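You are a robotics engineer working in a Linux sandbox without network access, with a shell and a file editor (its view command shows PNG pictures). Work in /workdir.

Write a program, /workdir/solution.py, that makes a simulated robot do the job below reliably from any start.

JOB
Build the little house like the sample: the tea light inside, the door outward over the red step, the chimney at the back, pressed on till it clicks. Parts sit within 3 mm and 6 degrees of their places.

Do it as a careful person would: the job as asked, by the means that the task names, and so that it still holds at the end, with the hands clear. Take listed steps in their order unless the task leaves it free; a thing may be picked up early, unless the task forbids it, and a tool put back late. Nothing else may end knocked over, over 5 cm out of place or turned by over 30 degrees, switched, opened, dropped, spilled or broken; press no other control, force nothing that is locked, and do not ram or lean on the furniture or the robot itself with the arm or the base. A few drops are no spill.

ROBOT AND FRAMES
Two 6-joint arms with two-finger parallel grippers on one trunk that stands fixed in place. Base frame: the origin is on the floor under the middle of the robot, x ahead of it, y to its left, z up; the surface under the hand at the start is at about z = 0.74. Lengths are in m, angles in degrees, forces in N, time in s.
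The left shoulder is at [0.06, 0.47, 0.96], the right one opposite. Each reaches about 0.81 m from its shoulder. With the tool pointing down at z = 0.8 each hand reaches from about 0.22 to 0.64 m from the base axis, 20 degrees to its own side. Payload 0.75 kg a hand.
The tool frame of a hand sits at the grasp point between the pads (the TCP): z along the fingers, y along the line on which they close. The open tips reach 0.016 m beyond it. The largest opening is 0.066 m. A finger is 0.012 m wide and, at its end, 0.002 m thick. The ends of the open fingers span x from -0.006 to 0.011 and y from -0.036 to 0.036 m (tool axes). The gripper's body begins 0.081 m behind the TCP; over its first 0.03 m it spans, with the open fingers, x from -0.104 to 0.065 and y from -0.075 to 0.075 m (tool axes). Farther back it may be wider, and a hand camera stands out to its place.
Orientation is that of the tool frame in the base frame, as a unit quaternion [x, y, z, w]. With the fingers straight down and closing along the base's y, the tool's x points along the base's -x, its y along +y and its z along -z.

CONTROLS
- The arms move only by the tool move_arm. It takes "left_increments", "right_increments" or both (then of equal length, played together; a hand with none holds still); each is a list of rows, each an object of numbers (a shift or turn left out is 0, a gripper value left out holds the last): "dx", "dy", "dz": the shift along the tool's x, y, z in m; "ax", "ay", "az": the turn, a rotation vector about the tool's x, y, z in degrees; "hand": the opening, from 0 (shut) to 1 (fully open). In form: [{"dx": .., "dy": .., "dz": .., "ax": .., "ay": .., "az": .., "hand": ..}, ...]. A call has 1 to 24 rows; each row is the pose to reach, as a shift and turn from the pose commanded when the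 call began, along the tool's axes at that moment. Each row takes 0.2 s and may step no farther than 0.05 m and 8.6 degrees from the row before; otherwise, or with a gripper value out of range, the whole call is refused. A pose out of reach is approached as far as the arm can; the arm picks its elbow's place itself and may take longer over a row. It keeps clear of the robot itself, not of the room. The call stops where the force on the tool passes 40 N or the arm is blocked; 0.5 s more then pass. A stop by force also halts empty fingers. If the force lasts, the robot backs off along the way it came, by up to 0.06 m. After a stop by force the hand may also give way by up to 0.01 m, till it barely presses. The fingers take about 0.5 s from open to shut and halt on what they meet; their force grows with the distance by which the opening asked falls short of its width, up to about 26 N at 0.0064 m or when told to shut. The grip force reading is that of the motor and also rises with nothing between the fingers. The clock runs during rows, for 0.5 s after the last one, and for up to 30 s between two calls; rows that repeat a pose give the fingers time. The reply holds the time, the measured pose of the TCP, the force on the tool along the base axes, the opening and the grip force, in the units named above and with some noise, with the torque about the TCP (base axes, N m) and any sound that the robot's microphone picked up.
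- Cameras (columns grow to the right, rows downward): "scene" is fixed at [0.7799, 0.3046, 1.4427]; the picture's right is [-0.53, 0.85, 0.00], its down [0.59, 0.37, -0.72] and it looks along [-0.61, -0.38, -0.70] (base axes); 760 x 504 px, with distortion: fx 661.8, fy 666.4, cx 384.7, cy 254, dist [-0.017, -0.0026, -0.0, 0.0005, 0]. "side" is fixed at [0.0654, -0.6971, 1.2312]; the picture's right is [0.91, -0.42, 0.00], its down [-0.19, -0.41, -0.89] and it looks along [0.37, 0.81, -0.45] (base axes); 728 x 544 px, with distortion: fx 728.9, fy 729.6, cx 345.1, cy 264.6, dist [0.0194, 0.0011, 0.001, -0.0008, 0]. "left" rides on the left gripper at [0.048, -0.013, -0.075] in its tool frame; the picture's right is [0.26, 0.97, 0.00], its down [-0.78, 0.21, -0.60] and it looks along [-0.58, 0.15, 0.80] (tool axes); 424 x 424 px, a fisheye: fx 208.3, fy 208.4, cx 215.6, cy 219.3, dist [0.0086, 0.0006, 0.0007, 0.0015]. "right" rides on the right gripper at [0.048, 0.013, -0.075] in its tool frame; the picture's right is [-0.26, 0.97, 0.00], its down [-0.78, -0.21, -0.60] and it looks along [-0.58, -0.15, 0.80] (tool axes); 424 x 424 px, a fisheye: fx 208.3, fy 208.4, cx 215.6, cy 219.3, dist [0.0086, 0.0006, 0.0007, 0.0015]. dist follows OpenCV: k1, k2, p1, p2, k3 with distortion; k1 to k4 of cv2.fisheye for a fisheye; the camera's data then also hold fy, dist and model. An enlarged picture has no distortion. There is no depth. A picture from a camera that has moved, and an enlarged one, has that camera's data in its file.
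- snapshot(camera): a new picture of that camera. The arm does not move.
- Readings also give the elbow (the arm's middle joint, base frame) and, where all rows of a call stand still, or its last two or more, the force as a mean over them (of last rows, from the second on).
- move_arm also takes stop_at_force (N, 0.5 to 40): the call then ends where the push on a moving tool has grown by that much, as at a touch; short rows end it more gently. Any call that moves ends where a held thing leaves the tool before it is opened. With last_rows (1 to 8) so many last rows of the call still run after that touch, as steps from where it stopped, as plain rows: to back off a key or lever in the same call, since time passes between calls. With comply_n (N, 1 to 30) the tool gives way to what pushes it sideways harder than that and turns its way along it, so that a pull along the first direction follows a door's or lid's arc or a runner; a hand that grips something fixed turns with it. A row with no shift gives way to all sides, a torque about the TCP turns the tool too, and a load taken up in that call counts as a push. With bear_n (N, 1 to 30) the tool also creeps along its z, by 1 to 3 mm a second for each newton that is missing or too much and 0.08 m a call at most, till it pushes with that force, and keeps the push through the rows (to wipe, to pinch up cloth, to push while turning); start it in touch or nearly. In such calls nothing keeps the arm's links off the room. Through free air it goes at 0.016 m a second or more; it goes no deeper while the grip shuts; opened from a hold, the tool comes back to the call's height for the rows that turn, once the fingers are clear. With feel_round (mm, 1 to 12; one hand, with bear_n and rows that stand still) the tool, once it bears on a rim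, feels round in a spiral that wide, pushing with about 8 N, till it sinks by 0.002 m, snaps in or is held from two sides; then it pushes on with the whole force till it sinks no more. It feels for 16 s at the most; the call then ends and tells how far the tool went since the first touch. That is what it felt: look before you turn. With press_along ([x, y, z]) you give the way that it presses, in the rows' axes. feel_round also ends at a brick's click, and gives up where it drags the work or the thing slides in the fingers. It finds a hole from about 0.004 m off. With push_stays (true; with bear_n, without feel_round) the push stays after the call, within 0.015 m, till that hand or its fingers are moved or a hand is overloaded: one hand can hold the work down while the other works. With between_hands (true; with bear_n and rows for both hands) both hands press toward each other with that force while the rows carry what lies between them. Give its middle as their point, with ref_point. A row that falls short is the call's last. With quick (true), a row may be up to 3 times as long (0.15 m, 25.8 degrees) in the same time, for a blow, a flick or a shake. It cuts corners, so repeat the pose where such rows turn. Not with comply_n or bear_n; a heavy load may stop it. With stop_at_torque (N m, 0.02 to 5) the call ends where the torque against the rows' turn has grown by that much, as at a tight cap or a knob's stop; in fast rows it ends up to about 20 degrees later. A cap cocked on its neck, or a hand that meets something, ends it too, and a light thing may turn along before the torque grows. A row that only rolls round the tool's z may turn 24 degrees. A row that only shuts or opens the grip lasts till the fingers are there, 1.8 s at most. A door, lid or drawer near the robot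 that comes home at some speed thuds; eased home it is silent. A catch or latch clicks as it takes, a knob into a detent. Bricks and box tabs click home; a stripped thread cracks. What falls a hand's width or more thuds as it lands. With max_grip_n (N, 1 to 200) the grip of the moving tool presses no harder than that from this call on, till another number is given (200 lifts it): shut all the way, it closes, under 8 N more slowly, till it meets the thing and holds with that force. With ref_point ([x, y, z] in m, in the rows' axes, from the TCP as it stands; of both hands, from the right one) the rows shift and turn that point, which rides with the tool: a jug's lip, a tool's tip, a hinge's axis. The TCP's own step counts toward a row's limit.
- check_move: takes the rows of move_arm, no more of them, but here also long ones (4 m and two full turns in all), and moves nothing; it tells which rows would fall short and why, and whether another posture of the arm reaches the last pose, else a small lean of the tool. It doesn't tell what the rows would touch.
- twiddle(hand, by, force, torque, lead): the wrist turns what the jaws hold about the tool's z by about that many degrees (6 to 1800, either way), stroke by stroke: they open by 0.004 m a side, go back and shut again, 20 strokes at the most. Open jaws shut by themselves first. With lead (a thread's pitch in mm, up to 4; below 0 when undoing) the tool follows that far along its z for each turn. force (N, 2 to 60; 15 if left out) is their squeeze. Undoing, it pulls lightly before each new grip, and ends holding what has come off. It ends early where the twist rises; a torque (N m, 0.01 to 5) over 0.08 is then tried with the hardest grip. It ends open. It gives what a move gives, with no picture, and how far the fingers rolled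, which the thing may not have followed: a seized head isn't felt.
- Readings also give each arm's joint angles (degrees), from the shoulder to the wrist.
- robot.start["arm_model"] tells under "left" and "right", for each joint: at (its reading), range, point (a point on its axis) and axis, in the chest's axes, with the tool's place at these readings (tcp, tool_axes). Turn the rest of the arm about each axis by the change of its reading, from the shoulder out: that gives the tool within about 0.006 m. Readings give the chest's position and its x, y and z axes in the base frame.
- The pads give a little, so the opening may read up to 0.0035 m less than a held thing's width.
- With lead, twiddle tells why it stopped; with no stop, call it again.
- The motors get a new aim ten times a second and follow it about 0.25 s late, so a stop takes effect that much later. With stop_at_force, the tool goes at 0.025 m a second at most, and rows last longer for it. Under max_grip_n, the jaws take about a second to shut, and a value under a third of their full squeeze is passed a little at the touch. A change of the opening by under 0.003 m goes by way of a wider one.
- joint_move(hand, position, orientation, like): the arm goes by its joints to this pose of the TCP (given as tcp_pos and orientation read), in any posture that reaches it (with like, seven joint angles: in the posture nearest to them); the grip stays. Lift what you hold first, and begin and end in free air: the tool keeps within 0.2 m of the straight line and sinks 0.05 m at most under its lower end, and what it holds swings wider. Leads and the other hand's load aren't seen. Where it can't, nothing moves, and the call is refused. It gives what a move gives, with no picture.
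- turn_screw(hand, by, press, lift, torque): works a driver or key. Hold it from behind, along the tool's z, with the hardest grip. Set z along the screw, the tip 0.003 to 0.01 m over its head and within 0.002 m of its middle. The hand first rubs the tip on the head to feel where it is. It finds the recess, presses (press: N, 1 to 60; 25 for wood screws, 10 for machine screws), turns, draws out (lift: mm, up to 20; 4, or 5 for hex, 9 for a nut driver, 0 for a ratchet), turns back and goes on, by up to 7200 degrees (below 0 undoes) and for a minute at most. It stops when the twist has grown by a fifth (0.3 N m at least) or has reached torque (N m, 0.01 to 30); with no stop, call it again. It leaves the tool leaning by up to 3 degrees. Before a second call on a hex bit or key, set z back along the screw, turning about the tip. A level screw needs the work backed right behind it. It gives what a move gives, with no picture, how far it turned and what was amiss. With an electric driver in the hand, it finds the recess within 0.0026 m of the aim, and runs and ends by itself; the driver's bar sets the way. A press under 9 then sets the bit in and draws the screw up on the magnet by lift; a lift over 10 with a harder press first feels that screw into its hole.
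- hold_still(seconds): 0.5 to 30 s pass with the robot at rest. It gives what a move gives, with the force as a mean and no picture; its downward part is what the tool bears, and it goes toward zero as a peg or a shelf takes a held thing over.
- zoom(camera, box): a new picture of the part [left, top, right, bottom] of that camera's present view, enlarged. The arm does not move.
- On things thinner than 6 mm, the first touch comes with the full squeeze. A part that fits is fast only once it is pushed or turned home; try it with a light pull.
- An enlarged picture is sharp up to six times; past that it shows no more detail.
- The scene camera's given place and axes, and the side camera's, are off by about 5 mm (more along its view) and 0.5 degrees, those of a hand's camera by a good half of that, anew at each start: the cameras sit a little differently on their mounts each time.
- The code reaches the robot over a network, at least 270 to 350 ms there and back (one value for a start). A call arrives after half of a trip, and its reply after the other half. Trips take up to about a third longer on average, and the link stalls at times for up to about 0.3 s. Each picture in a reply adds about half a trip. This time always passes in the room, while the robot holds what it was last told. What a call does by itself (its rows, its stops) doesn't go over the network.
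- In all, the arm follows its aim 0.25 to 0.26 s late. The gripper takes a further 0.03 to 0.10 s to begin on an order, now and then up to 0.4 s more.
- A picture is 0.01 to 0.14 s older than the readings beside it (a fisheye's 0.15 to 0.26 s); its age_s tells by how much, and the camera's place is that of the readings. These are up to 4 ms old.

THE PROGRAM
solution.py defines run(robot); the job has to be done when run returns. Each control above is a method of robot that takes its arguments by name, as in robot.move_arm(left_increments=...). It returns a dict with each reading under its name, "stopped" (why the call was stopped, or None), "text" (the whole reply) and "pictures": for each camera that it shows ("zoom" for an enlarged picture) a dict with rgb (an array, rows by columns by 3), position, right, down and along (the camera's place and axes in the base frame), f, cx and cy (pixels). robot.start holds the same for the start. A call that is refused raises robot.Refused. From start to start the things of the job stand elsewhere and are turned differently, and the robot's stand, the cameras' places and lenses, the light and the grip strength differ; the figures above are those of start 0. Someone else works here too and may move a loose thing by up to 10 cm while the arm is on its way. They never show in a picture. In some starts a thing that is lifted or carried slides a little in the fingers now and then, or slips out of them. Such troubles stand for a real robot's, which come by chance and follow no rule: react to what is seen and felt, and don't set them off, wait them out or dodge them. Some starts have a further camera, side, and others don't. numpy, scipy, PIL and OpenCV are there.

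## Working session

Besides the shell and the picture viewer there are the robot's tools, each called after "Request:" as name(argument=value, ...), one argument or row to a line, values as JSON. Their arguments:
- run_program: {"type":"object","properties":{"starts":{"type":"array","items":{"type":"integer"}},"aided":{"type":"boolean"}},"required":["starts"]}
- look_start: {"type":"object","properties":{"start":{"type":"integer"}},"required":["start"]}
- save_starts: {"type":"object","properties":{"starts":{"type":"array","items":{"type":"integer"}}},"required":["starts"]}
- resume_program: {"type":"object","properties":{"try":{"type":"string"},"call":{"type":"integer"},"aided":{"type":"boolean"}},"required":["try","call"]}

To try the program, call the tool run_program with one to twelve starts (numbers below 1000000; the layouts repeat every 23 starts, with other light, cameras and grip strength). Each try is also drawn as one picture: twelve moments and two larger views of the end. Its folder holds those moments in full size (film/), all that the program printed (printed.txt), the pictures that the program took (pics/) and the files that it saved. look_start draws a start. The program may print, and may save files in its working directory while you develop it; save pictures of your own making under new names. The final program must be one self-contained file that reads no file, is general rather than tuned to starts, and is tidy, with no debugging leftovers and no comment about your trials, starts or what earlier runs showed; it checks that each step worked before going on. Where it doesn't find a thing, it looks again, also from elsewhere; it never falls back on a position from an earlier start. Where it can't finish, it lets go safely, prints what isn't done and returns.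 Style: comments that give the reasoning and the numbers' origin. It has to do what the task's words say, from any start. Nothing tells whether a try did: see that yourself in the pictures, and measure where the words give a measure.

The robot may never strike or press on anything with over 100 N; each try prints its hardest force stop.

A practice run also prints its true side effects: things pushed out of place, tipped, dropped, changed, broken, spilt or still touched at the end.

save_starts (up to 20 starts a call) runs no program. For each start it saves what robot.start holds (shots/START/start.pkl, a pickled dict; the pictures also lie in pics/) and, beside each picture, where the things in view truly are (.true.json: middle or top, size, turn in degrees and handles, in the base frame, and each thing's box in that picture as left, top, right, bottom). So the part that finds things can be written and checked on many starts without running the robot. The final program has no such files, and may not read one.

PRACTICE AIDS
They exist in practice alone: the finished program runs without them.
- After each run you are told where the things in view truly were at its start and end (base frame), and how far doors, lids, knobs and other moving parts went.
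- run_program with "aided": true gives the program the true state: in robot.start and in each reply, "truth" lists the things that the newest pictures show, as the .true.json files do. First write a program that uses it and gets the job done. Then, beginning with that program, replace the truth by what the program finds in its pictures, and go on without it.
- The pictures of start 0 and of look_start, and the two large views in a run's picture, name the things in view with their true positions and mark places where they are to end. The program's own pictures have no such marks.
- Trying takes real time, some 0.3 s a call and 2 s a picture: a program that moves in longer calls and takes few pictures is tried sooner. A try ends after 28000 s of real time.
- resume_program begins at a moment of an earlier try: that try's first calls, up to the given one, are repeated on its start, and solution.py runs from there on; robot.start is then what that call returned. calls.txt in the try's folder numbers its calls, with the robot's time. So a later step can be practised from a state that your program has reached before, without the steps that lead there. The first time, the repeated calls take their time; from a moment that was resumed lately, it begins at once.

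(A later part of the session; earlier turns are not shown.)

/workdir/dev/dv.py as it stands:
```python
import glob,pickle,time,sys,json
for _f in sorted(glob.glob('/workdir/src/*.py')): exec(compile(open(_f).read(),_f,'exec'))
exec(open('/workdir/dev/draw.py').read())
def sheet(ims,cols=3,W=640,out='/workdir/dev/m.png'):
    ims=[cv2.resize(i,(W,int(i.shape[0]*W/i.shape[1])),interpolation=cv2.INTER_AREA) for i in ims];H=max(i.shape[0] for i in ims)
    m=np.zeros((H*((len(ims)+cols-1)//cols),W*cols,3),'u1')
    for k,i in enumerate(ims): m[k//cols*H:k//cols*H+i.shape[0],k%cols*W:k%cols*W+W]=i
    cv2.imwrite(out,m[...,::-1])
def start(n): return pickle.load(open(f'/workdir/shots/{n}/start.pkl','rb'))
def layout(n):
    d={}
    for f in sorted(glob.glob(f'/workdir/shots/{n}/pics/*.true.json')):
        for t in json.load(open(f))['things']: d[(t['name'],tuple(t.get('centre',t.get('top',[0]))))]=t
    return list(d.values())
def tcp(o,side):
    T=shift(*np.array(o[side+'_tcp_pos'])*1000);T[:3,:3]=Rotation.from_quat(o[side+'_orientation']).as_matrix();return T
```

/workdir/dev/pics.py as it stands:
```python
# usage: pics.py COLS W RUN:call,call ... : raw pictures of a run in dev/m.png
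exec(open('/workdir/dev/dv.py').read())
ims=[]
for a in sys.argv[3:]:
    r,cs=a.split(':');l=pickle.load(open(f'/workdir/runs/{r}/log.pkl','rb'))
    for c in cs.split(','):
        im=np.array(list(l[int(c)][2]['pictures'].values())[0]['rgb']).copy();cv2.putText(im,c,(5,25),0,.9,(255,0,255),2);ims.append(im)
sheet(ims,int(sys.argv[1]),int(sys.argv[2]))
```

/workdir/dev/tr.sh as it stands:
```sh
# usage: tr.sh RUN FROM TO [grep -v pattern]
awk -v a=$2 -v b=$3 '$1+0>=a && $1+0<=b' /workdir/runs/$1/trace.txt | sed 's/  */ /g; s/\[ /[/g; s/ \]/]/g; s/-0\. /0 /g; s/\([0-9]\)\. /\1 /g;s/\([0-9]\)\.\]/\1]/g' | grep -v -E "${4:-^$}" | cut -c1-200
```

View /workdir/dev/m.png

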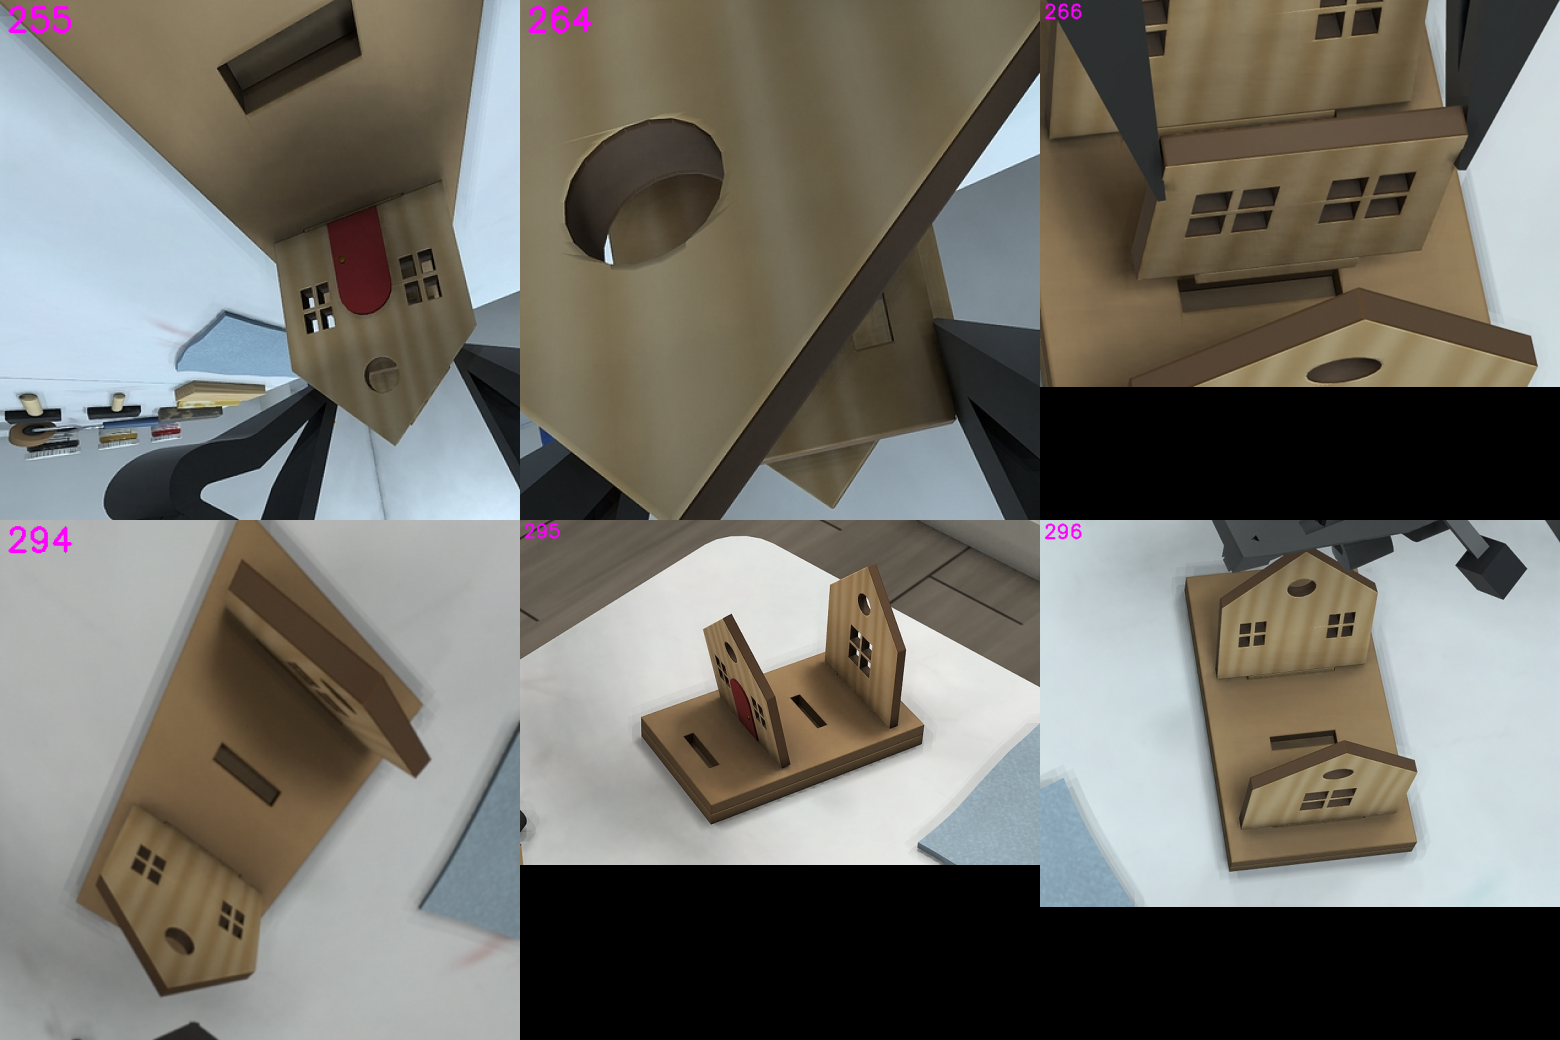

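```bash
cd /workdir && sh dev/tr.sh 026_start100 195 400 'glide|see (scene|side) ' | cut -c1-170 | tail -90
```

```text
 214 466 DELIVER left P(base [453 -36 766])
 214 466 PUT left P(base [453 -36 766])
 218 485 see left* sample+ 0.81/453 [-0.3 0.3 -0.3 0 0 -0.1] 
 219 485 see left base+ 0.79/556 [0.3 -0.2 0.4 0 0 0] | window gable 0.88/149 [-2.5 0.1 -0.5 0.1 1.2 -0] 
 226 504 TROUBLE something is in the way of the left hand
 226 504 RECOVER
 230 516 see scene* sample 0.92/529 | holder 1.00/177 | base+ 0.80/458 | roof 0.72/224 | chimney 0.00/0 
 230 516 INSPECT chimney chimney
 232 516 RESUME left 
 232 516 DELIVER left P(holder [360 170 756])
 232 516 PUT left P(holder [360 170 756])
 235 527 see left* sample+ 0.91/835 [2.2 -0.7 -0.2 0 0.1 -0] 
 236 527 see left holder 1.00/311 [-0.1 0.1 0.6 0.1 0 0.1] | window gable 0.93/152 [-0.4 0.2 -0.7 0.2 0.2 -0.1] 
 241 536 see left holder 1.00/295 [-0.5 -0.5 0.1 0.1 0.1 -0.2] | window gable 0.92/137 [-0.4 -0.2 -0.4 0 0 0.1] 
 247 552 RELEASE left holder
 251 559 see left holder+ 0.98/521 [0.4 0.7 0.3 0.1 0.1 0.6] 
 253 559 => window gable [73.5 -214.5 -9.9 -0.1 0.1 -21.1]
 254 559 see scene* sample 0.91/531 | holder+ 0.98/231 | base+ 0.81/553 | roof 0.74/222 | chimney 0.48/12 
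 254 559 ADVANCE window gable
 254 559 PICK left window gable G(lean 35 hd -180 tip [0 0 74] w6)
 254 559 TAKE left window gable G(lean 35 hd -180 tip [0 0 74] w6)
 256 564 see left* sample+ 0.91/930 [0.5 -0.2 -0.5 -0.1 0 0.2] 
 257 564 see left holder+ 0.97/524 [-0.3 0.1 0.1 0 0 0] 
 260 572 see left holder+ 0.99/526 [-0.7 -0.4 0.2 0 0.1 -0] 
 265 589 see left window gable 0.92/156 [-1.1 0.3 -1.1 0.4 -0.1 -0.1] 
 267 589 DELIVER left P(base [453 -37 766])
 267 589 PUT left P(base [453 -37 766])
 270 601 see left* sample+ 0.69/443 [-0.3 0.1 1.1 -0.2 -0.2 0.3] 
 271 601 see left base+ 0.67/551 [0 -0.4 0 0.1 0 0.1] | window gable 0.93/151 [-0.2 -0.1 -0.6 -0.2 -0.2 0.1] 
 279 620 see left base+ 0.64/414 [0.3 0.4 0.5 0.1 0 -0.2] | window gable 0.87/149 [-0.9 0.5 -0.4 0.5 0.7 -0.3] 
 285 637 RELEASE left base
 289 645 see left base+ 0.72/743 [-0.2 0.2 0 0.1 0.1 -0.1] 
 291 645 => window gable [-0.2 0.2 0.2 -0.1 0.1 0]
 292 645 see scene* sample 0.92/531 | holder 0.99/184 | base+ 0.78/490 | roof 0.71/220 | chimney 0.48/12 
 292 645 MEASURE_HOUSE
 297 656 see left* sample+ 0.81/827 [0 -0.2 -1.5 -0.1 0.2 0] 
 298 656 see left base+ 0.72/697 [-0.6 -0.2 -0.1 -0.1 0 -0] MISS door gable
 302 669 see right* sample+ 0.79/695 [1.5 0.6 -0.3 -0.1 -0.4 0.2] MISS door gable
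 303 669 see right base+ 0.75/711 [0.2 -0.4 -0.1 0 -0.3 -0.1] MISS door gable
 303 669 => [0.2 -0.6 0.4 0 -0.1 -0.1] [-0.3 -0.3 0.2 0.2 0 -0.2] [-0.4 -0.1 0.3 0.4 0 0.1] [0.3 0 0.3 0 0.2 0.1] [-0.3 0.3 0.2 0 0.1 -0]
 303 669 ADVANCE roof
 303 669 PICK right roof G(lean 20 hd -90 tip [0 0 52] w13)
 303 669 TAKE right roof G(lean 20 hd -90 tip [0 0 52] w13)
 306 678 see right* sample+ 0.53/679 [-0.9 -0.3 -0.5 0 -0.1 -0.6] MISS roof
 307 678 see right roof 0.01/358 [-0.1 0 -0.1 0 0 -0] MISS roof
 309 678 TROUBLE the roof is not where it was
 309 678 RECOVER
 310 678 see scene* sample 0.90/534 | holder 0.99/182 | base+ 0.82/498 | chimney 0.52/13 
 310 678 FIND roof
 321 690 try scene roof 0.93 [376 -145 740 0 0 -88] 
 321 690 try scene roof 0.93 [376 -145 740 0 0 -88] 
 321 690 => roof [376.4 -144.9 777.6] tilt 0 yaw -88 TRUE [380 -147 777] tilt 0 yaw -88.0
 321 690 MEASURE_HOUSE
 325 703 see left* sample+ 0.84/743 [-0.4 0.2 -1.4 -0.1 0.2 0.1] 
 326 703 see left base+ 0.74/718 [-0.6 -0.1 0.2 0 0 -0] MISS door gable
 330 718 see right* sample+ 0.84/747 [0.6 0.3 -0.3 -0.1 -0.2 0.2] 
 331 718 see right base+ 0.75/703 [0.1 -0.2 0.2 0 -0.2 -0.1] MISS door gable
 331 718 => [0.2 -0.6 0.4 0 -0.1 -0.1] [-0.3 -0.4 0.2 0.2 0 -0.2] [-0.4 -0.2 0.3 0.3 0 0.1] [0.3 0 0.2 0 0.2 0.1] [-0.3 0.3 0.2 0 0.1 -0]
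 331 718 ADVANCE roof
 331 718 PICK right roof G(lean 20 hd -90 tip [0 0 52] w13)
 331 718 TAKE right roof G(lean 20 hd -90 tip [0 0 52] w13)
 334 726 see right* sample+ 0.92/890 [-0.5 -0.1 -0.7 0.3 0 0.5] 
 335 726 see right roof 0.96/367 [0.3 -0.1 0.4 0 -0.1 0] 
 338 733 see right roof 0.87/376 [0.3 -0.2 -0.2 0.1 -0.1 0.1] 
 346 758 see right roof 0.70/335 [-0.2 -0.1 -0.2 0 0.2 0] 
 348 758 DELIVER right P(base [449 -4 818])
 348 758 PUT right P(base [449 -4 818])
 351 768 see right* sample+ 0.94/197 [0.1 0.4 -0.2 0 0 0] 
 352 768 see right base+ 0.90/133 [0.1 -0.3 0.3 -0.1 -0.1 -0] | roof 0.74/328 [-0.1 0 -0.1 -0.1 -0.1 0] 
 360 787 see right base+ 0.87/113 [0 0 -0.1 0 0 0] | roof 0.75/327 [-0.1 -0.2 0.2 -0.1 0 -0.1] 
 366 800 see right base+ 0.88/110 [0 -0.1 0 0 0 -0] | roof 0.73/326 [-0.1 -0.2 -0.2 -0.1 0 0.1] 
 370 810 RELEASE right base
 374 818 see right base+ 0.93/510 [-0.1 -0.3 0 -0.1 0 -0] 
 376 818 => roof [0.4 0.4 0 -0.1 0 -0]
 377 818 see scene* sample 0.88/531 | holder 1.00/154 | base+ 0.91/546 | chimney 0.00/0 
 377 818 INSPECT chimney chimney
 378 818 ADVANCE chimney
 378 818 PICK right chimney G(lean 10 hd 30 tip [0 0 11] w17)
 378 818 TAKE right chimney G(lean 10 hd 30 tip [0 0 11] w17)
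 381 828 see right* sample+ 0.92/415 [-0.4 0.3 0.5 0.4 0 0.1] 
 382 828 see right chimney 1.00/85 [-0.3 0.5 1.4 0.1 0.4 -0.4] 
 385 836 see right chimney 1.00/89 [0 0.3 0.1 0 0.1 0.3] 
 393 862 see right chimney 0.98/49 [-0.6 -0.4 0.1 -0.5 0.6 0.1] 
 395 862 DELIVER right P(roof [452 -32 882])
 395 862 PUT right P(roof [452 -32 882])
 397 871 INJECT chimney 27 30 [442 -37 916]
 398 871 !! move_arm {'heard': 'thud'}
 398 873 TROUBLE the chimney was dropped
 398 873 RECOVER
 399 873 !! move_arm {'heard': 'thud'}
```

```bash
cd /workdir && cat src/50_plan.py
```

```text
# ----------------------------------------------------------------------------------------------
# Planning: who carries a part and how, ways through the air, and places to look from.
# ----------------------------------------------------------------------------------------------

LIFT = 20.0     # a grasp must stay within reach this far up and back, to go in and out straight
APPROACH = 60.0     # the hand first stops this far back from a grasp, to look
GAP = 20.0      # to keep from all things while travelling; the hand may stray by half of it
MIDDLE = np.array([390.0, 0.0])     # where both arms reach the table best
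EASY_REACH = 540.0      # from a shoulder, seen from above, with the hand upright
# The poses in which one hand may hold a part's middle out to the other.
MEETINGS = np.array([on_table(*MIDDLE, yaw) @ shift(z=height) @ lean_to(*lean) for height, yaw, *lean
                     in grid((120, 180, 240), range(0, 360, 15), range(0, 360, 45), (0, 25, 50, 75))])
Plan = namedtuple("Plan", "arm grasp place")


class Place(namedtuple("Place", "home seat depth")):
    """A pose on a home (or, with none, in the room) that a part enters going `depth` mm down."""

    @property
    def pose(self):
        return self.home.pose @ self.seat if self.home else self.seat


def places(home, depth, angles, *seats):
    return [Place(home, seat @ turn("z", angle), depth) for seat in seats for angle in angles]


class Thing(Body):
    """A body on the table. A part of the house has equally good seats, and a wall slots to wait in."""

    def __init__(self, world, name, shape, grasps=None, rescues=None, seats=(), slots=(), steady=0):
        super().__init__(world, name, shape)
        self.steady = steady    # let go on the table at this tilt (half of what topples it), it rights itself
        self.grasps, self.rescues, self.seats, self.slots = grasps, rescues, seats, slots
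        self.is_round = len(seats) == len(ROUND)
        self.turns = [turn("z", angle) for angle in ((0,) if self.is_round else range(0, 360, 20))]
        self.local, self.done = on_table(*MIDDLE), False
        # How often it was moved, how often seated, and how many troubles it has met since it was picked up.
        self.attempts = self.seatings = self.setbacks = 0

    def is_at(self, place, distance, angle):
        relative = inv(place.pose) @ self.pose
        return (norm(apply(relative, self.shape.middle) - self.shape.middle) < distance
                and (tilt_of(relative) if self.is_round else norm(to_six(relative)[3:])) < angle)

    def vacant(self, candidates):
        """Those of these places in which no other part stands."""
        others = [body for body in self.world.bodies() if body is not self and body.parent]
        return [place for place in candidates if place.home.known and not any(
            body.parent is place.home and norm((body.local - place.seat)[:3, 3]) < TAB for body in others)]

    def homes(self):
        """That on which the thing stands in a seat or a slot: a list of one, or empty."""
        return [place.home for place in self.vacant([*self.seats, *self.slots]) if self.is_at(place, 4, 8)][:1]

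    def has_room(self):
        """Whether the thing can be where it is thought to be: no more than a tab of it is inside others."""
        points, others = apply(self.pose, self.shape.feelers), obstacles_of(self.world, *self.stack())
        inside = [shape.distances(apply(inv(pose), points)) < -0.5 for shape, pose in others]
        return np.any(inside, axis=0).mean() < 0.25 or bool(self.homes())

    def shapes_at(self, pose):
        """The part, with what stands on it, at another pose."""
        return [Placed(body.shape, pose @ inv(self.pose) @ body.pose) for body in self.stack()]


def things_of(world):
    return [body for body in world.bodies() if isinstance(body, Thing)]


def obstacles_of(world, *but):
    trunk = Placed(TRUNK, shift(30))    # the robot keeps about this far from itself
    return [trunk] + [Placed(thing.shape, thing.pose) for thing in things_of(world) if thing not in but]


def clearance(movers, obstacles, enough):
    """The least gap between two lists of placed shapes, or `enough` if it is wider than that."""
    gap = enough
    for shape, pose in movers:
        for other, other_pose in obstacles:
            if norm(apply(pose, shape.middle) - apply(other_pose, other.middle)) < shape.radius + other.radius + gap:
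                relative = inv(other_pose) @ pose
                gap = min(gap, other.distances(apply(relative, shape.feelers)).min(),
                          shape.distances(apply(inv(relative), other.feelers)).min())
    return gap


def is_clear(movers, obstacles, gap):
    """Whether placed shapes keep a gap all round, and more to the table with the low things on it."""
    lowest = min(apply(pose, shape.corners)[:, 2].min() for shape, pose in movers)
    return lowest > TABLE_Z + 10 + gap and clearance(movers, obstacles, gap) >= gap


class Holds:
    """What it costs each arm to hold a part at one pose with each grasp; infinity where it can't."""

    def __init__(self, arms, part, grasps, pose):
        self.arms, self.part, self.grasps, self.pose = arms, part, grasps, pose
        self.obstacles = obstacles_of(part.world, *part.stack())
        self.crowding = lru_cache(None)(self.crowding)
        above = grasps.possible(pose)
        tools = pose @ grasps.poses[above]
        lean = np.degrees(np.arccos(np.clip(-tools[:, 2, 2], -1, 1)))
        self.costs = np.full((len(arms), len(grasps)), np.inf)
        for arm, costs in zip(arms, self.costs):
            margin = arm.margin(np.array([tools, shift(z=LIFT) @ tools, tools @ shift(z=-LIFT)])).min(0)
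            strain = np.maximum(10 - margin, 0) / 25 + np.abs(arm.inverse(tools)[:, 5]) / 800
            costs[above] = np.where(margin > 0, strain + lean / 500 + (np.maximum(lean - 35, 0) / 30) ** 2, np.inf)

    def crowding(self, index):
        """The further cost of a grasp for coming near other things; worked out only when asked for."""
        grasp = self.grasps[index]
        near, far = 6, 15   # the gaps that the fingers and the palm would like to have
        for back in (0, APPROACH / 2, APPROACH):
            palm, *fingers = hand_at(self.pose @ grasp.pose @ shift(z=-back), grasp.opening)
            near, far = clearance(fingers, self.obstacles, near), clearance([palm], self.obstacles, far)
            if near < 0.3 or far < 4:
                return np.inf
        if clearance(hand_at(grasp.pose, grasp.width + 2.5), self.part.shapes_at(np.eye(4)), 1) < 0:
            return np.inf
        return (6 - near) / 5 + (15 - far) / 10

    def some(self, arm, count):
        """Good grasps for one of the arms that differ from each other: (cost, grasp)."""
        costs, chosen = self.grasps.costs + self.costs[self.arms.index(arm)], []
        cameras = self.grasps.poses @ (50, 0, -80, 1)
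        while len(chosen) < count and costs.min() < np.inf:
            index = costs.argmin()
            if self.crowding(index) < np.inf:
                chosen.append((costs[index] + self.crowding(index), self.grasps[index]))
                costs[norm(cameras - cameras[index], axis=1) < 25] = np.inf
            costs[index] = np.inf
        return chosen


def plan_put(arm, targets):
    """The best of these places for the part that an arm holds, as it holds it; or None."""
    grasps = Grasps([arm.grasp._replace(pose=inv(arm.held.local), width=arm.grasp.opening)])
    options = [(cost, place) for place in targets
               for cost, _ in Holds([arm], arm.held, grasps, place.pose).some(arm, 1)]
    return min(options, key=lambda option: option[0])[1] if options else None


class Routes:
    """Ways to carry one part while all else stays put. Each is a list of plans; empty if there is none."""

    def __init__(self, arms, part, upright=()):
        self.arms, self.part, self.upright, self.known = arms, part, upright, {}

    def holds(self, grasps, pose):
        key = id(grasps), pose.tobytes()
            self.known[key] = Holds(self.arms, self.part, grasps, pose)

    def direct(self, start, targets, grasps=None):
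        """The best way for one arm to take the part from a pose to one of these places."""
        grasps = grasps or self.part.grasps
        first, lasts = self.holds(grasps, start), [self.holds(grasps, place.pose) for place in targets]
        costs = np.reshape([grasps.costs + first.costs + last.costs for last in lasts], (-1, *first.costs.shape))
        best, least = [], np.inf
        for flat in np.argsort(costs, axis=None):
            target, arm, grasp = np.unravel_index(flat, costs.shape)
            cost = costs[target, arm, grasp]
            if cost >= least:
                break
            cost += first.crowding(grasp)
            if cost < least and cost + lasts[target].crowding(grasp) < least:
                best = [Plan(self.arms[arm], grasps[grasp], targets[target])]
                least = cost + lasts[target].crowding(grasp)
            least -= 0.001      # small gains are not worth a long search
        return best

    def by_handover(self, start, targets):
        """One arm lifts the part and holds it out, and the other takes it to one of these places."""
        part, options, obstacles = self.part, [], obstacles_of(self.part.world, *self.part.stack())
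        for giver, taker in (self.arms, self.arms[::-1]):
            gives = self.holds(part.rescues, start).some(giver, 25)
            options += [(cost + more, giver, give, Plan(taker, take, place))
                        for place in (targets if gives else ()) for grasps in (part.grasps, part.rescues)
                        for more, take in self.holds(grasps, place.pose).some(taker, 15) for cost, give in gives]
        meetings = MEETINGS @ shift(*-part.shape.middle)
        for _, giver, give, plan in sorted(options, key=lambda option: option[0]):
            pair = (giver, give), plan[:2]
            giving, taking = ([hand_at(grasp.pose @ shift(z=-back), grasp.opening) for back in (0, 40)]
                              for _, grasp in pair)
            if any(clearance(*hands, 10) < 10 for hands in product(giving, taking)):
                continue
            margin = np.min([arm.margin(meetings @ grasp.pose @ shift(z=-back))
                             for arm, grasp in pair for back in (0, APPROACH)], axis=0)
            # The taker's camera should look down, to see the part against the table.
            upward = (meetings @ plan.grasp.pose)[:, 2, 2]
            costs = np.maximum(20 - margin, 0) / 10 + meetings[:, 2, 3] / 200 + 3 * upward
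            for meeting in meetings[margin > 3][np.argsort(costs[margin > 3])[:100]]:
                near, far = ([arm_at(arm, meeting @ grasp.pose @ shift(z=-back), grasp.opening) for arm, grasp in pair]
                             for back in (0, APPROACH))
                if is_clear(sum(near + far, part.shapes_at(meeting)), obstacles, 25) and clearance(*near, 9) >= 9:
                    return [Plan(giver, give, Place(None, meeting, 0)), plan]
        return []

    @cached_property
    def handy(self):
        """Those of the upright places from which an arm can take the part straight to its seat."""
        run = len(ROUND) if self.part.is_round else 1
        return [place for i in range(0, len(self.upright), run) if self.direct(self.upright[i].pose, self.part.seats)
                for place in self.upright[i:i + run]]

    def onward(self, start):
        """The simplest way to the part's seat, or to a place where it stands handy."""
        part = self.part
        route = self.direct(start, part.seats) or self.direct(start, self.handy)
        if route:
            return route
        tilted = [Place(None, resting(part, place.pose @ turn(axis, sign * part.steady)), 0)
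                  for place in self.handy for axis in "xy"[:2 - part.is_round] for sign in (-1, 1)]
        return (self.direct(start, self.handy + (tilted if part.steady else part.seats), part.rescues)
                or self.by_handover(start, part.seats)
                or self.by_handover(start, self.handy[::len(self.handy) // 9 + 1]))

    def roundabout(self, lying):
        """A way to one of these places, where the part lies so that it can go on from there."""
        routes = (self.direct(self.part.pose, [lying[i]], self.part.rescues)
                  for i in np.random.default_rng(0).permutation(len(lying)))
        return next((route for route in islice(filter(None, routes), 25) if self.onward(route[0].place.pose)), [])

    def dragging(self, covered):
        """(arm, pose, shift) for a fingertip to draw the part to where it can go on from; or None."""
        part, obstacles = self.part, obstacles_of(self.part.world, *self.part.stack())
        top = shift(*part.middle[:2], max(*relief(part.middle[None, :2], [part]), part.middle[2]))
        touches = sorted(from_above([(0, 0, 0, 0)], ROUND, 0, 0, 0), key=lambda touch: touch.cost)

        def along(move, pose, count):
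            return np.array([shift(*way) @ pose for way in np.linspace(0, move, count)])

        def cost(move):
            gaps = [clearance(part.shapes_at(pose), obstacles, 30) for pose in along(move, part.pose, 8)]
            squeeze, off_table = max(min(gaps[0], 3) - min(gaps), 0), covered(part.corners + move).mean()
            remoteness = norm((part.middle + move)[:2] - MIDDLE)
            return 10 * squeeze + 200 * off_table + remoteness / 5 + norm(move) / 15 - gaps[-1]

        def drag_by(move):
            for touch, arm in product(touches, self.arms):
                way = along(move, top @ touch.pose, 3)
                if arm.margin(way).min() > 0 and all(clearance(hand_at(pose, 0), obstacles, 4) >= 4 for pose in way):
                    return arm, way[0], move
            return None

        moves = [length * turn("z", angle)[:3, 0] for length, angle in grid((30, 60, 100, 150), ROUND)]
        drags = list(filter(None, map(drag_by, sorted(moves, key=cost)[:20])))
        enough = (drag for drag in drags if self.onward(shift(*drag[2]) @ part.pose))
        return next(chain(enough, drags), None)


def arm_at(arm, pose, opening):
    """The shapes of an arm's hand, forearm and load."""
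    load = arm.held.shapes_at(pose @ arm.held.local) if arm.held else []
    return [*hand_at(pose, opening), Placed(LIMB, arm.joints.elbow(arm.inverse(pose))), *load]


def plan_way(arm, goal, obstacles, opening):
    """Joint goals that go straight up, over and straight down: the lowest such way that is clear.

    Where something is overhead at one end, such as the other hand, the way there leads aside."""
    def shapes(joints):
        return arm_at(arm, arm.forward(joints), opening)

    def comes_no_nearer(leg, end):
        least = clearance(arm_at(arm, end, opening), obstacles, 8) - 3
        return all(clearance(shapes(joints), obstacles, 8) > least for joints in leg)

    start, ends = arm.goal_pose, []
    for distance, azimuth in grid((50, 100, 150), ROUND):
        aside = shift(*distance * turn("z", azimuth)[:3, 0])
        ends += [(aside @ start, goal)] * int(arm.margin(aside @ start) > 0)
        ends += [(start, aside @ goal)] * int(arm.margin(aside @ goal) > 0)
    for first, last in [(start, goal), *ends]:
        out = [] if first is start else arm.line(start, first, 15.0)
        back = [] if last is goal else arm.line(last, goal, 15.0)
        for height in np.arange(min(start[2, 3], goal[2, 3]), TABLE_Z + 400, 20):
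            high_first, high_last = (shift(z=max(height - pose[2, 3], 0)) @ pose for pose in (first, last))
            up, down = out + arm.line(first, high_first, 15.0), arm.line(high_last, last, 15.0) + back
            over = arm.swing(up[-1], arm.inverse(arm.within_reach(high_last)), 22.0 if arm.held else 32.0)
            if all(is_clear(shapes(joints), obstacles, GAP) for joints in [up[-1], *over]):
                if comes_no_nearer(up, start) and comes_no_nearer(down, goal):
                    return up + over + over[-1:] + down + down[-1:]
                break
    raise Trouble(f"the {arm.side} arm has no clear way")


def plan_carry(arm, goal, obstacles, covered):
    """Joint goals that carry the held part low, round other things and away from the table's edge,
    so that it would not bounce far if it slipped. Empty if the arm can't go that way.

    The way is sought among the poses of the direct swing, each shifted aside by various amounts
    and lowered as far as it may be."""
    cells, step = grid(CELL_X, CELL_Y), 15.0
    off = np.hypot(*np.mgrid[-4:5, -4:5]) * CELL
    ball = np.where(off < GAP + 2, np.sqrt(np.abs((GAP + 2) ** 2 - off ** 2)), -np.inf)
    floor = grey_dilation(np.maximum(relief(cells, obstacles), TABLE_Z + 10).reshape(len(CELL_X), -1), structure=ball)
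    room = CELL * distance_transform_edt(~covered(cells).reshape(floor.shape))

    swing = [arm.goal, *arm.swing(arm.goal, arm.inverse(arm.within_reach(goal)), step)]
    nodes = grid(range(len(swing)), range(-8, 9), range(-8, 9))
    poses = np.array([arm.forward(joints) for joints in swing])[nodes[:, 0].astype(int)]
    poses[:, :2, 3] += step * nodes[:, 1:]
    feelers = np.vstack([apply(pose, shape.feelers)
                         for shape, pose in [*hand_at(np.eye(4), arm.width), *arm.held.shapes_at(arm.held.local)]])
    for some in np.split(poses, len(swing)):
        points = feelers @ some[0, :3, :3].T + some[:, None, :3, 3]
        some[:, 2, 3] += (floor[cells_at(points)] - points[..., 2]).max(1)

    # A part bounces about as far as it falls, and then topples.
    middles = (poses @ arm.held.local @ (*arm.held.shape.middle, 1))[:, :3]
    fall = middles[:, 2] - middles[:, 2].min() + 10 + GAP
    beyond = arm.margin(poses) < -MARGIN_SPARE
    risks = fall / 400 + np.exp(-room[cells_at(middles)] / (fall + arm.held.shape.radius / 3)) + 100 * beyond
    a, b = KDTree(nodes).query_pairs(1.8, output_type="ndarray").T
    lengths = norm(middles[a] - middles[b], axis=1) + 5
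    graph = coo_matrix((lengths * (risks[a] + risks[b]), (a, b)), (len(nodes), len(nodes)))
    first, *_, last = np.flatnonzero(~nodes[:, 1:].any(1))
    onward, way = dijkstra(graph, False, last, return_predecessors=True)[1], [first]
    while way[-1] != last:
        way.append(onward[way[-1]])
    if beyond[way].any():
        return []

    goals = []
    for here, there in zip([arm.goal_pose, *poses[way]], [*poses[way], goal]):
        rise = (there - here)[2, 3]
        if abs(rise) > step:    # go round the corner of a high step
            corner = shift(z=rise) @ here if rise > 0 else shift(z=-rise) @ there
            goals, here = goals + arm.line(here, corner, 20.0), corner
        goals += arm.line(here, there, 20.0)
    return goals + goals[-1:]


def viewpoints(arms, points, count, facing):
    """(arm, pose) for hand cameras to see points that face one way, from directions that differ."""
    centre, obstacles, options, chosen = points.mean(0), obstacles_of(arms[0].world), [], []
    for azimuth, tilt in grid(ROUND, (10, 25, 40, 55)):
        lean = lean_to(azimuth, tilt)
        eye = centre + 260 * lean[:3, 2]
        shown = (cast(eye, unit(points - eye), obstacles)[0] > norm(points - eye, axis=1) - 1).mean()
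        shown *= min(lean[:3, 2] @ facing / 0.4, 1)
        for arm in arms:
            # The camera's best view is just past the fingertips, 20 degrees off the tool's axis.
            pose = (shift(*eye) @ lean @ turn("z", bearing(centre - arm.joints.shoulder)) @ turn("y", 20)
                    @ DOWN @ shift(*-arm.eye.local[:3, 3]))
            if arm.margin(pose) > 0 and is_clear(arm_at(arm, pose, OPENING), obstacles, 35):
                options.append([shown - abs(tilt - 25) / 100, lean[:3, 2], arm, pose])
    for _ in range(min(count, len(options))):
        _, direction, *view = max(options, key=lambda option: option[0])
        chosen.append(view)
        for option in options:
            option[0] -= np.exp(-(norm(option[1] - direction) / 0.6) ** 2)
    return chosen


def parking_pose(arm, eyes):
    """A pose high at the arm's own side, where it hides as little as it can from cameras at `eyes`."""
    work = grid(range(270, 580, 25), range(-300, 230, 25), [TABLE_Z + 20])
    poses = [shift(x, y * arm.joints.shoulder[1], 1060) @ turn("z", yaw) @ DOWN
             for x, y, yaw in grid((290, 240), (0.9, 1.1, 0.75), (0, -70, 70))]

    def hidden(pose):
        return sum(np.isfinite(cast(eye, unit(work - eye), arm_at(arm, pose, OPENING))[0]).sum() for eye in eyes)

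    return min((pose for pose in poses if arm.margin(pose) > 0), key=hidden)


def free_spots(arms, part, covered, obstacles, wish):
    """Spots on the bare table with room for a part, those in reach and near a wished-for point first.

    `covered(points)` tells where the table is not bare."""
    cells, spots = grid(CELL_X, CELL_Y), []
    taken = covered(cells)
    for shape, pose in obstacles:
        sides = ConvexHull(apply(pose, shape.corners)[:, :2]).equations
        taken |= (cells @ sides[:, :2].T + sides[:, 2]).max(1) < CELL
    room = CELL * distance_transform_edt(~taken.reshape(len(CELL_X), -1)).ravel() - 0.85 * part.shape.radius
    far = np.min([norm(cells - arm.joints.shoulder[:2], axis=1) for arm in arms], axis=0) - EASY_REACH
    costs = np.where(room > 12, norm(cells - wish, axis=1) - 3 * np.minimum(room, 50) + 2 * np.maximum(far, 0), np.inf)
    while len(spots) < 8 and costs.min() < np.inf:
        spots.append(cells[costs.argmin()])
        costs[norm(cells - spots[-1], axis=1) < 60] = np.inf
    return spots


def resting(part, pose):
    """The pose, raised or lowered until the part just touches the table."""
    return shift(z=TABLE_Z - apply(pose, part.shape.corners)[:, 2].min()) @ pose


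def rests(part, spots, *tilts):
    """Places for a part on these spots of the table, tipped in one of these ways, facing any way."""
    return [Place(None, resting(part, on_table(*spot, yaw) @ tilt @ shift(*-part.shape.middle)), 0)
            for spot in spots for tilt in tilts for yaw in ROUND]


# ----------------------------------------------------------------------------------------------
# Planning a site for the base. The holder is mostly out of the right arm's reach, and the base
# out of the left arm's.
# ----------------------------------------------------------------------------------------------

def footprint_gap(sites, body):
    """The gap, seen from above, between a body and the base at each site (x, y, yaw)."""
    corners = apply(body.pose, body.shape.corners)[:, :2]
    hull = corners[ConvexHull(corners).vertices] @ (1, 1j)
    rim = np.concatenate([np.linspace(a, b, int(abs(b - a) / 12) + 1, endpoint=False)
                          for a, b in zip(hull, np.roll(hull, 1))])
    local = (rim - (sites[:, :1] + 1j * sites[:, 1:2])) * np.exp(-1j * np.radians(sites[:, 2:]))
    half = BASE.corners.max(0)
    return np.maximum(np.abs(local.real) - half[0], np.abs(local.imag) - half[1]).min(1)


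def site_of(body):
    return np.array([*body.pose[:2, 3], yaw_of(body.pose)])


def in_the_way(start, sites, body):
    """Whether the base would come too near a body when it slides from `start` to each site."""
    least = min(12.0, footprint_gap(start[None], body)[0] - 1)
    return np.any([footprint_gap(start + share * (sites - start), body) < least
                   for share in np.linspace(0.1, 1, 10)], axis=0)


def reach_cost(arms, part, base_poses, relayed):
    """For each pose of the base, the cost of the best grasp that reaches the part's seat and,
    unless the other arm relays it, the part."""
    wrists = np.array([apply(grasp.pose, (0, 0, -HAND)) for grasp in part.grasps])
    best = np.full(len(base_poses), np.inf)

    def spans(arm, poses):
        shoulder = (inv(poses) @ (*arm.joints.shoulder - LIFT * UP, 1))[..., None, :3]
        return norm(wrists - shoulder, axis=-1)

    for arm in arms:
        picks = (spans(arm, part.pose) < LONGEST_SPAN - 9) & part.grasps.possible(part.pose) | relayed
        for home, seat, _ in part.seats:
            seat = home.seats[0].seat @ seat if home.seats else seat
            # The base won't come to lie exactly where it is meant to, so keep more in hand there.
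            puts = spans(arm, base_poses @ seat) < LONGEST_SPAN - 18
            best = np.minimum(best, np.where(picks & puts, part.grasps.costs, np.inf).min(1))
    return best


def plan_site(arms, base, parts, relayed, covered):
    """Where to slide the base so that some arm can bring each part; None if there is no such place.

    Short slides and upright grasps are preferred, and ways along which no part has to be cleared.
    """
    start = site_of(base)
    moves = grid(range(-260, 121, 10), range(-200, 261, 10), range(-150, 151, 10))
    sites, costs = start + moves, norm(moves[:, :2], axis=1) / 150 + np.abs(moves[:, 2]) / 70

    def add(extra):
        keep = np.isfinite(costs + extra)
        return sites[keep], (costs + extra)[keep]

    def share_covered(sites, scale):
        underside = grid(*[scale * np.linspace(-half, half, 7) for half in BASE.corners.max(0)[:2]], [0], [1])
        return covered((underside @ on_table(*sites.T).transpose(0, 2, 1))[..., :2]).mean(1)

    sites, costs = add(np.where(covered(on_table(*sites.T)[:, :2, 3]), np.inf, 0))
    for part in sorted(parts, key=lambda part: len(part.grasps) * len(part.seats)):
        sites, costs = add(reach_cost(arms, part, on_table(*sites.T), part in relayed))
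    for thing in things_of(base.world):
        if thing.parent is None and thing is not base:
            clearing = 1 + thing.shape.radius / 25 if thing in parts else np.inf
            sites, costs = add(np.where(in_the_way(start, sites, thing), clearing, 0))
    for share in (0.5, 1):      # at most its rim may be off the bare table
        off = share_covered(start + share * (sites - start), 1)
        sites, costs = add(np.where(off < 0.2, 25 * off, np.inf))
    sites, costs = add(5 * share_covered(sites, 2))     # there should be room for what falls beside it

    for _ in range(min(len(sites), 80)):
        site = sites[costs.argmin()]
        gone = [part for part in parts if part.parent is None and in_the_way(start, site[None], part)[0]]
        if all_in_reach(arms, base, on_table(*site), parts, gone + relayed):
            return site
        costs += 0.6 * np.exp(-(norm(sites - site, axis=1) / 22) ** 2)    # its neighbours may well fail too
    return None


def all_in_reach(arms, base, pose, parts, gone=()):
    """Whether the parts can be mounted one by one on the base at this pose, without
    regard to where those that are `gone` stand now."""
    state = base.world.state()
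    try:
        base.local = pose
        for part in gone:
            part.found = False
        for part in parts:
            seats = part.vacant(part.seats)
            route = Routes(arms, part).direct(seats[0].pose if part in gone else part.pose, seats)
            if not route:
                return False
            (part.parent, part.local, _), part.found = route[0].place, True
        return True
    finally:
        base.world.restore(state)
        for part in gone:
            part.found = True


def plan_slide(arms, base, site, obstacles):
    """The (arm, grasp, poses of the base) that get farthest along the way to a site."""
    start = site_of(base)
    count = int(max(norm((site - start)[:2]) / 8, abs(site[2] - start[2]) / 4)) + 2
    way, options = on_table(*np.linspace(start, site, count).T), []
    for arm in arms:
        for grasp in base.grasps:
            margins = arm.margin(shift(z=LIFT) @ way @ grasp.pose)
            length = 0
            while (length < count and margins[length] > 0
                   and clearance(hand_at(way[length] @ grasp.pose, grasp.opening), obstacles, 6) >= 6):
                length += 1
            if length > 1:
                cost = grasp.cost + max(10 - margins[:length].min(), 0) / 20 - 8 * length / count
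                options.append((cost + abs(arm.inverse(way[0] @ grasp.pose)[5]) / 400, arm, grasp, way[:length]))
    if not options:
        raise Trouble("no arm can take hold of the base")
    return min(options, key=lambda option: option[0])[1:]
```

```bash
cd /workdir && sh dev/tr.sh 026_start100 160 231 'see (scene|side) ' | grep -E "PICK|glide|TROUBLE|=>|PUT" | cut -c1-150 | tail -32; python3 dev/pics.py 3 520 026_start100:219,220,221,279,280,281
```

```text
 160 336 => side wall [0.4 0.2 0.3 0.2 0 -0.3]
 161 336 PICK left door gable G(lean 15 hd -180 tip [0 0 74] w6)
 167 354 glide [1.2 -2.5 1.3] push 0 w 20.1 z 109.3
 168 357 glide [0.4 0.2 0.3] push 0 w 20.1 z 109.3
 170 361 glide [-0.7 0.9 -0.7] push 0 w 20.1 z 101.6
 171 366 glide [0 -0.5 -0.2] push 0 w 20.1 z 90.0
 173 374 glide [0.6 -0.5 -0.5] push 0 w 5.3 z 36.0
 176 374 PUT left P(base [446 28 766])
 185 401 glide [-0.6 -0.7 1.6] push 0 w 5.3 z 41.0
 190 410 glide [-2.8 0.6 -2.6] push 2 w 5.3 z 33.0
 192 417 glide [-0.4 -0.4 0.2] push 2.5 w 5.3 z 26.0
 194 424 glide [-0.8 -1.3 -0.8] push 0 w 20.2 z 118.6
 198 425 => door gable [0.1 0.2 0.3 0 0.2 0.1]
 199 425 PICK left window gable G(lean 35 hd -180 tip [0 0 74] w6)
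 205 445 glide [-0.2 -0.8 -0.7] push 0 w 20.2 z 106.4
 207 450 glide [0.8 0.3 -0.3] push 0 w 20.2 z 99.8
 208 455 glide [1.6 -0.2 0.4] push 0 w 20.2 z 90.0
 209 458 glide [0.1 0.2 -0.5] push 0 w 20.2 z 90.0
 211 466 glide [1.5 -0.1 0.7] push 0 w 5.3 z 36.2
 214 466 PUT left P(base [453 -36 766])
 223 494 glide [-0.9 -1.4 4.6] push 0 w 5.3 z 41.0
 224 498 glide [-1 -2 -0.4] push 0 w 5.3 z 41.0
 225 501 glide [-1.1 2 -6.1] push 0 w 5.3 z 41.0
 226 504 glide [-0.8 1.9 -4.5] push 0 w 5.3 z 41.0
 226 504 TROUBLE something is in the way of the left hand
 227 510 glide [-1.1 1.2 -5.4] push 0 w 5.3 z 61.0
 228 513 glide [0 1.7 -5.5] push 0 w 5.3 z 61.0
 229 516 glide [-0.1 -1.2 4.3] push 0 w 5.3 z 61.0
```

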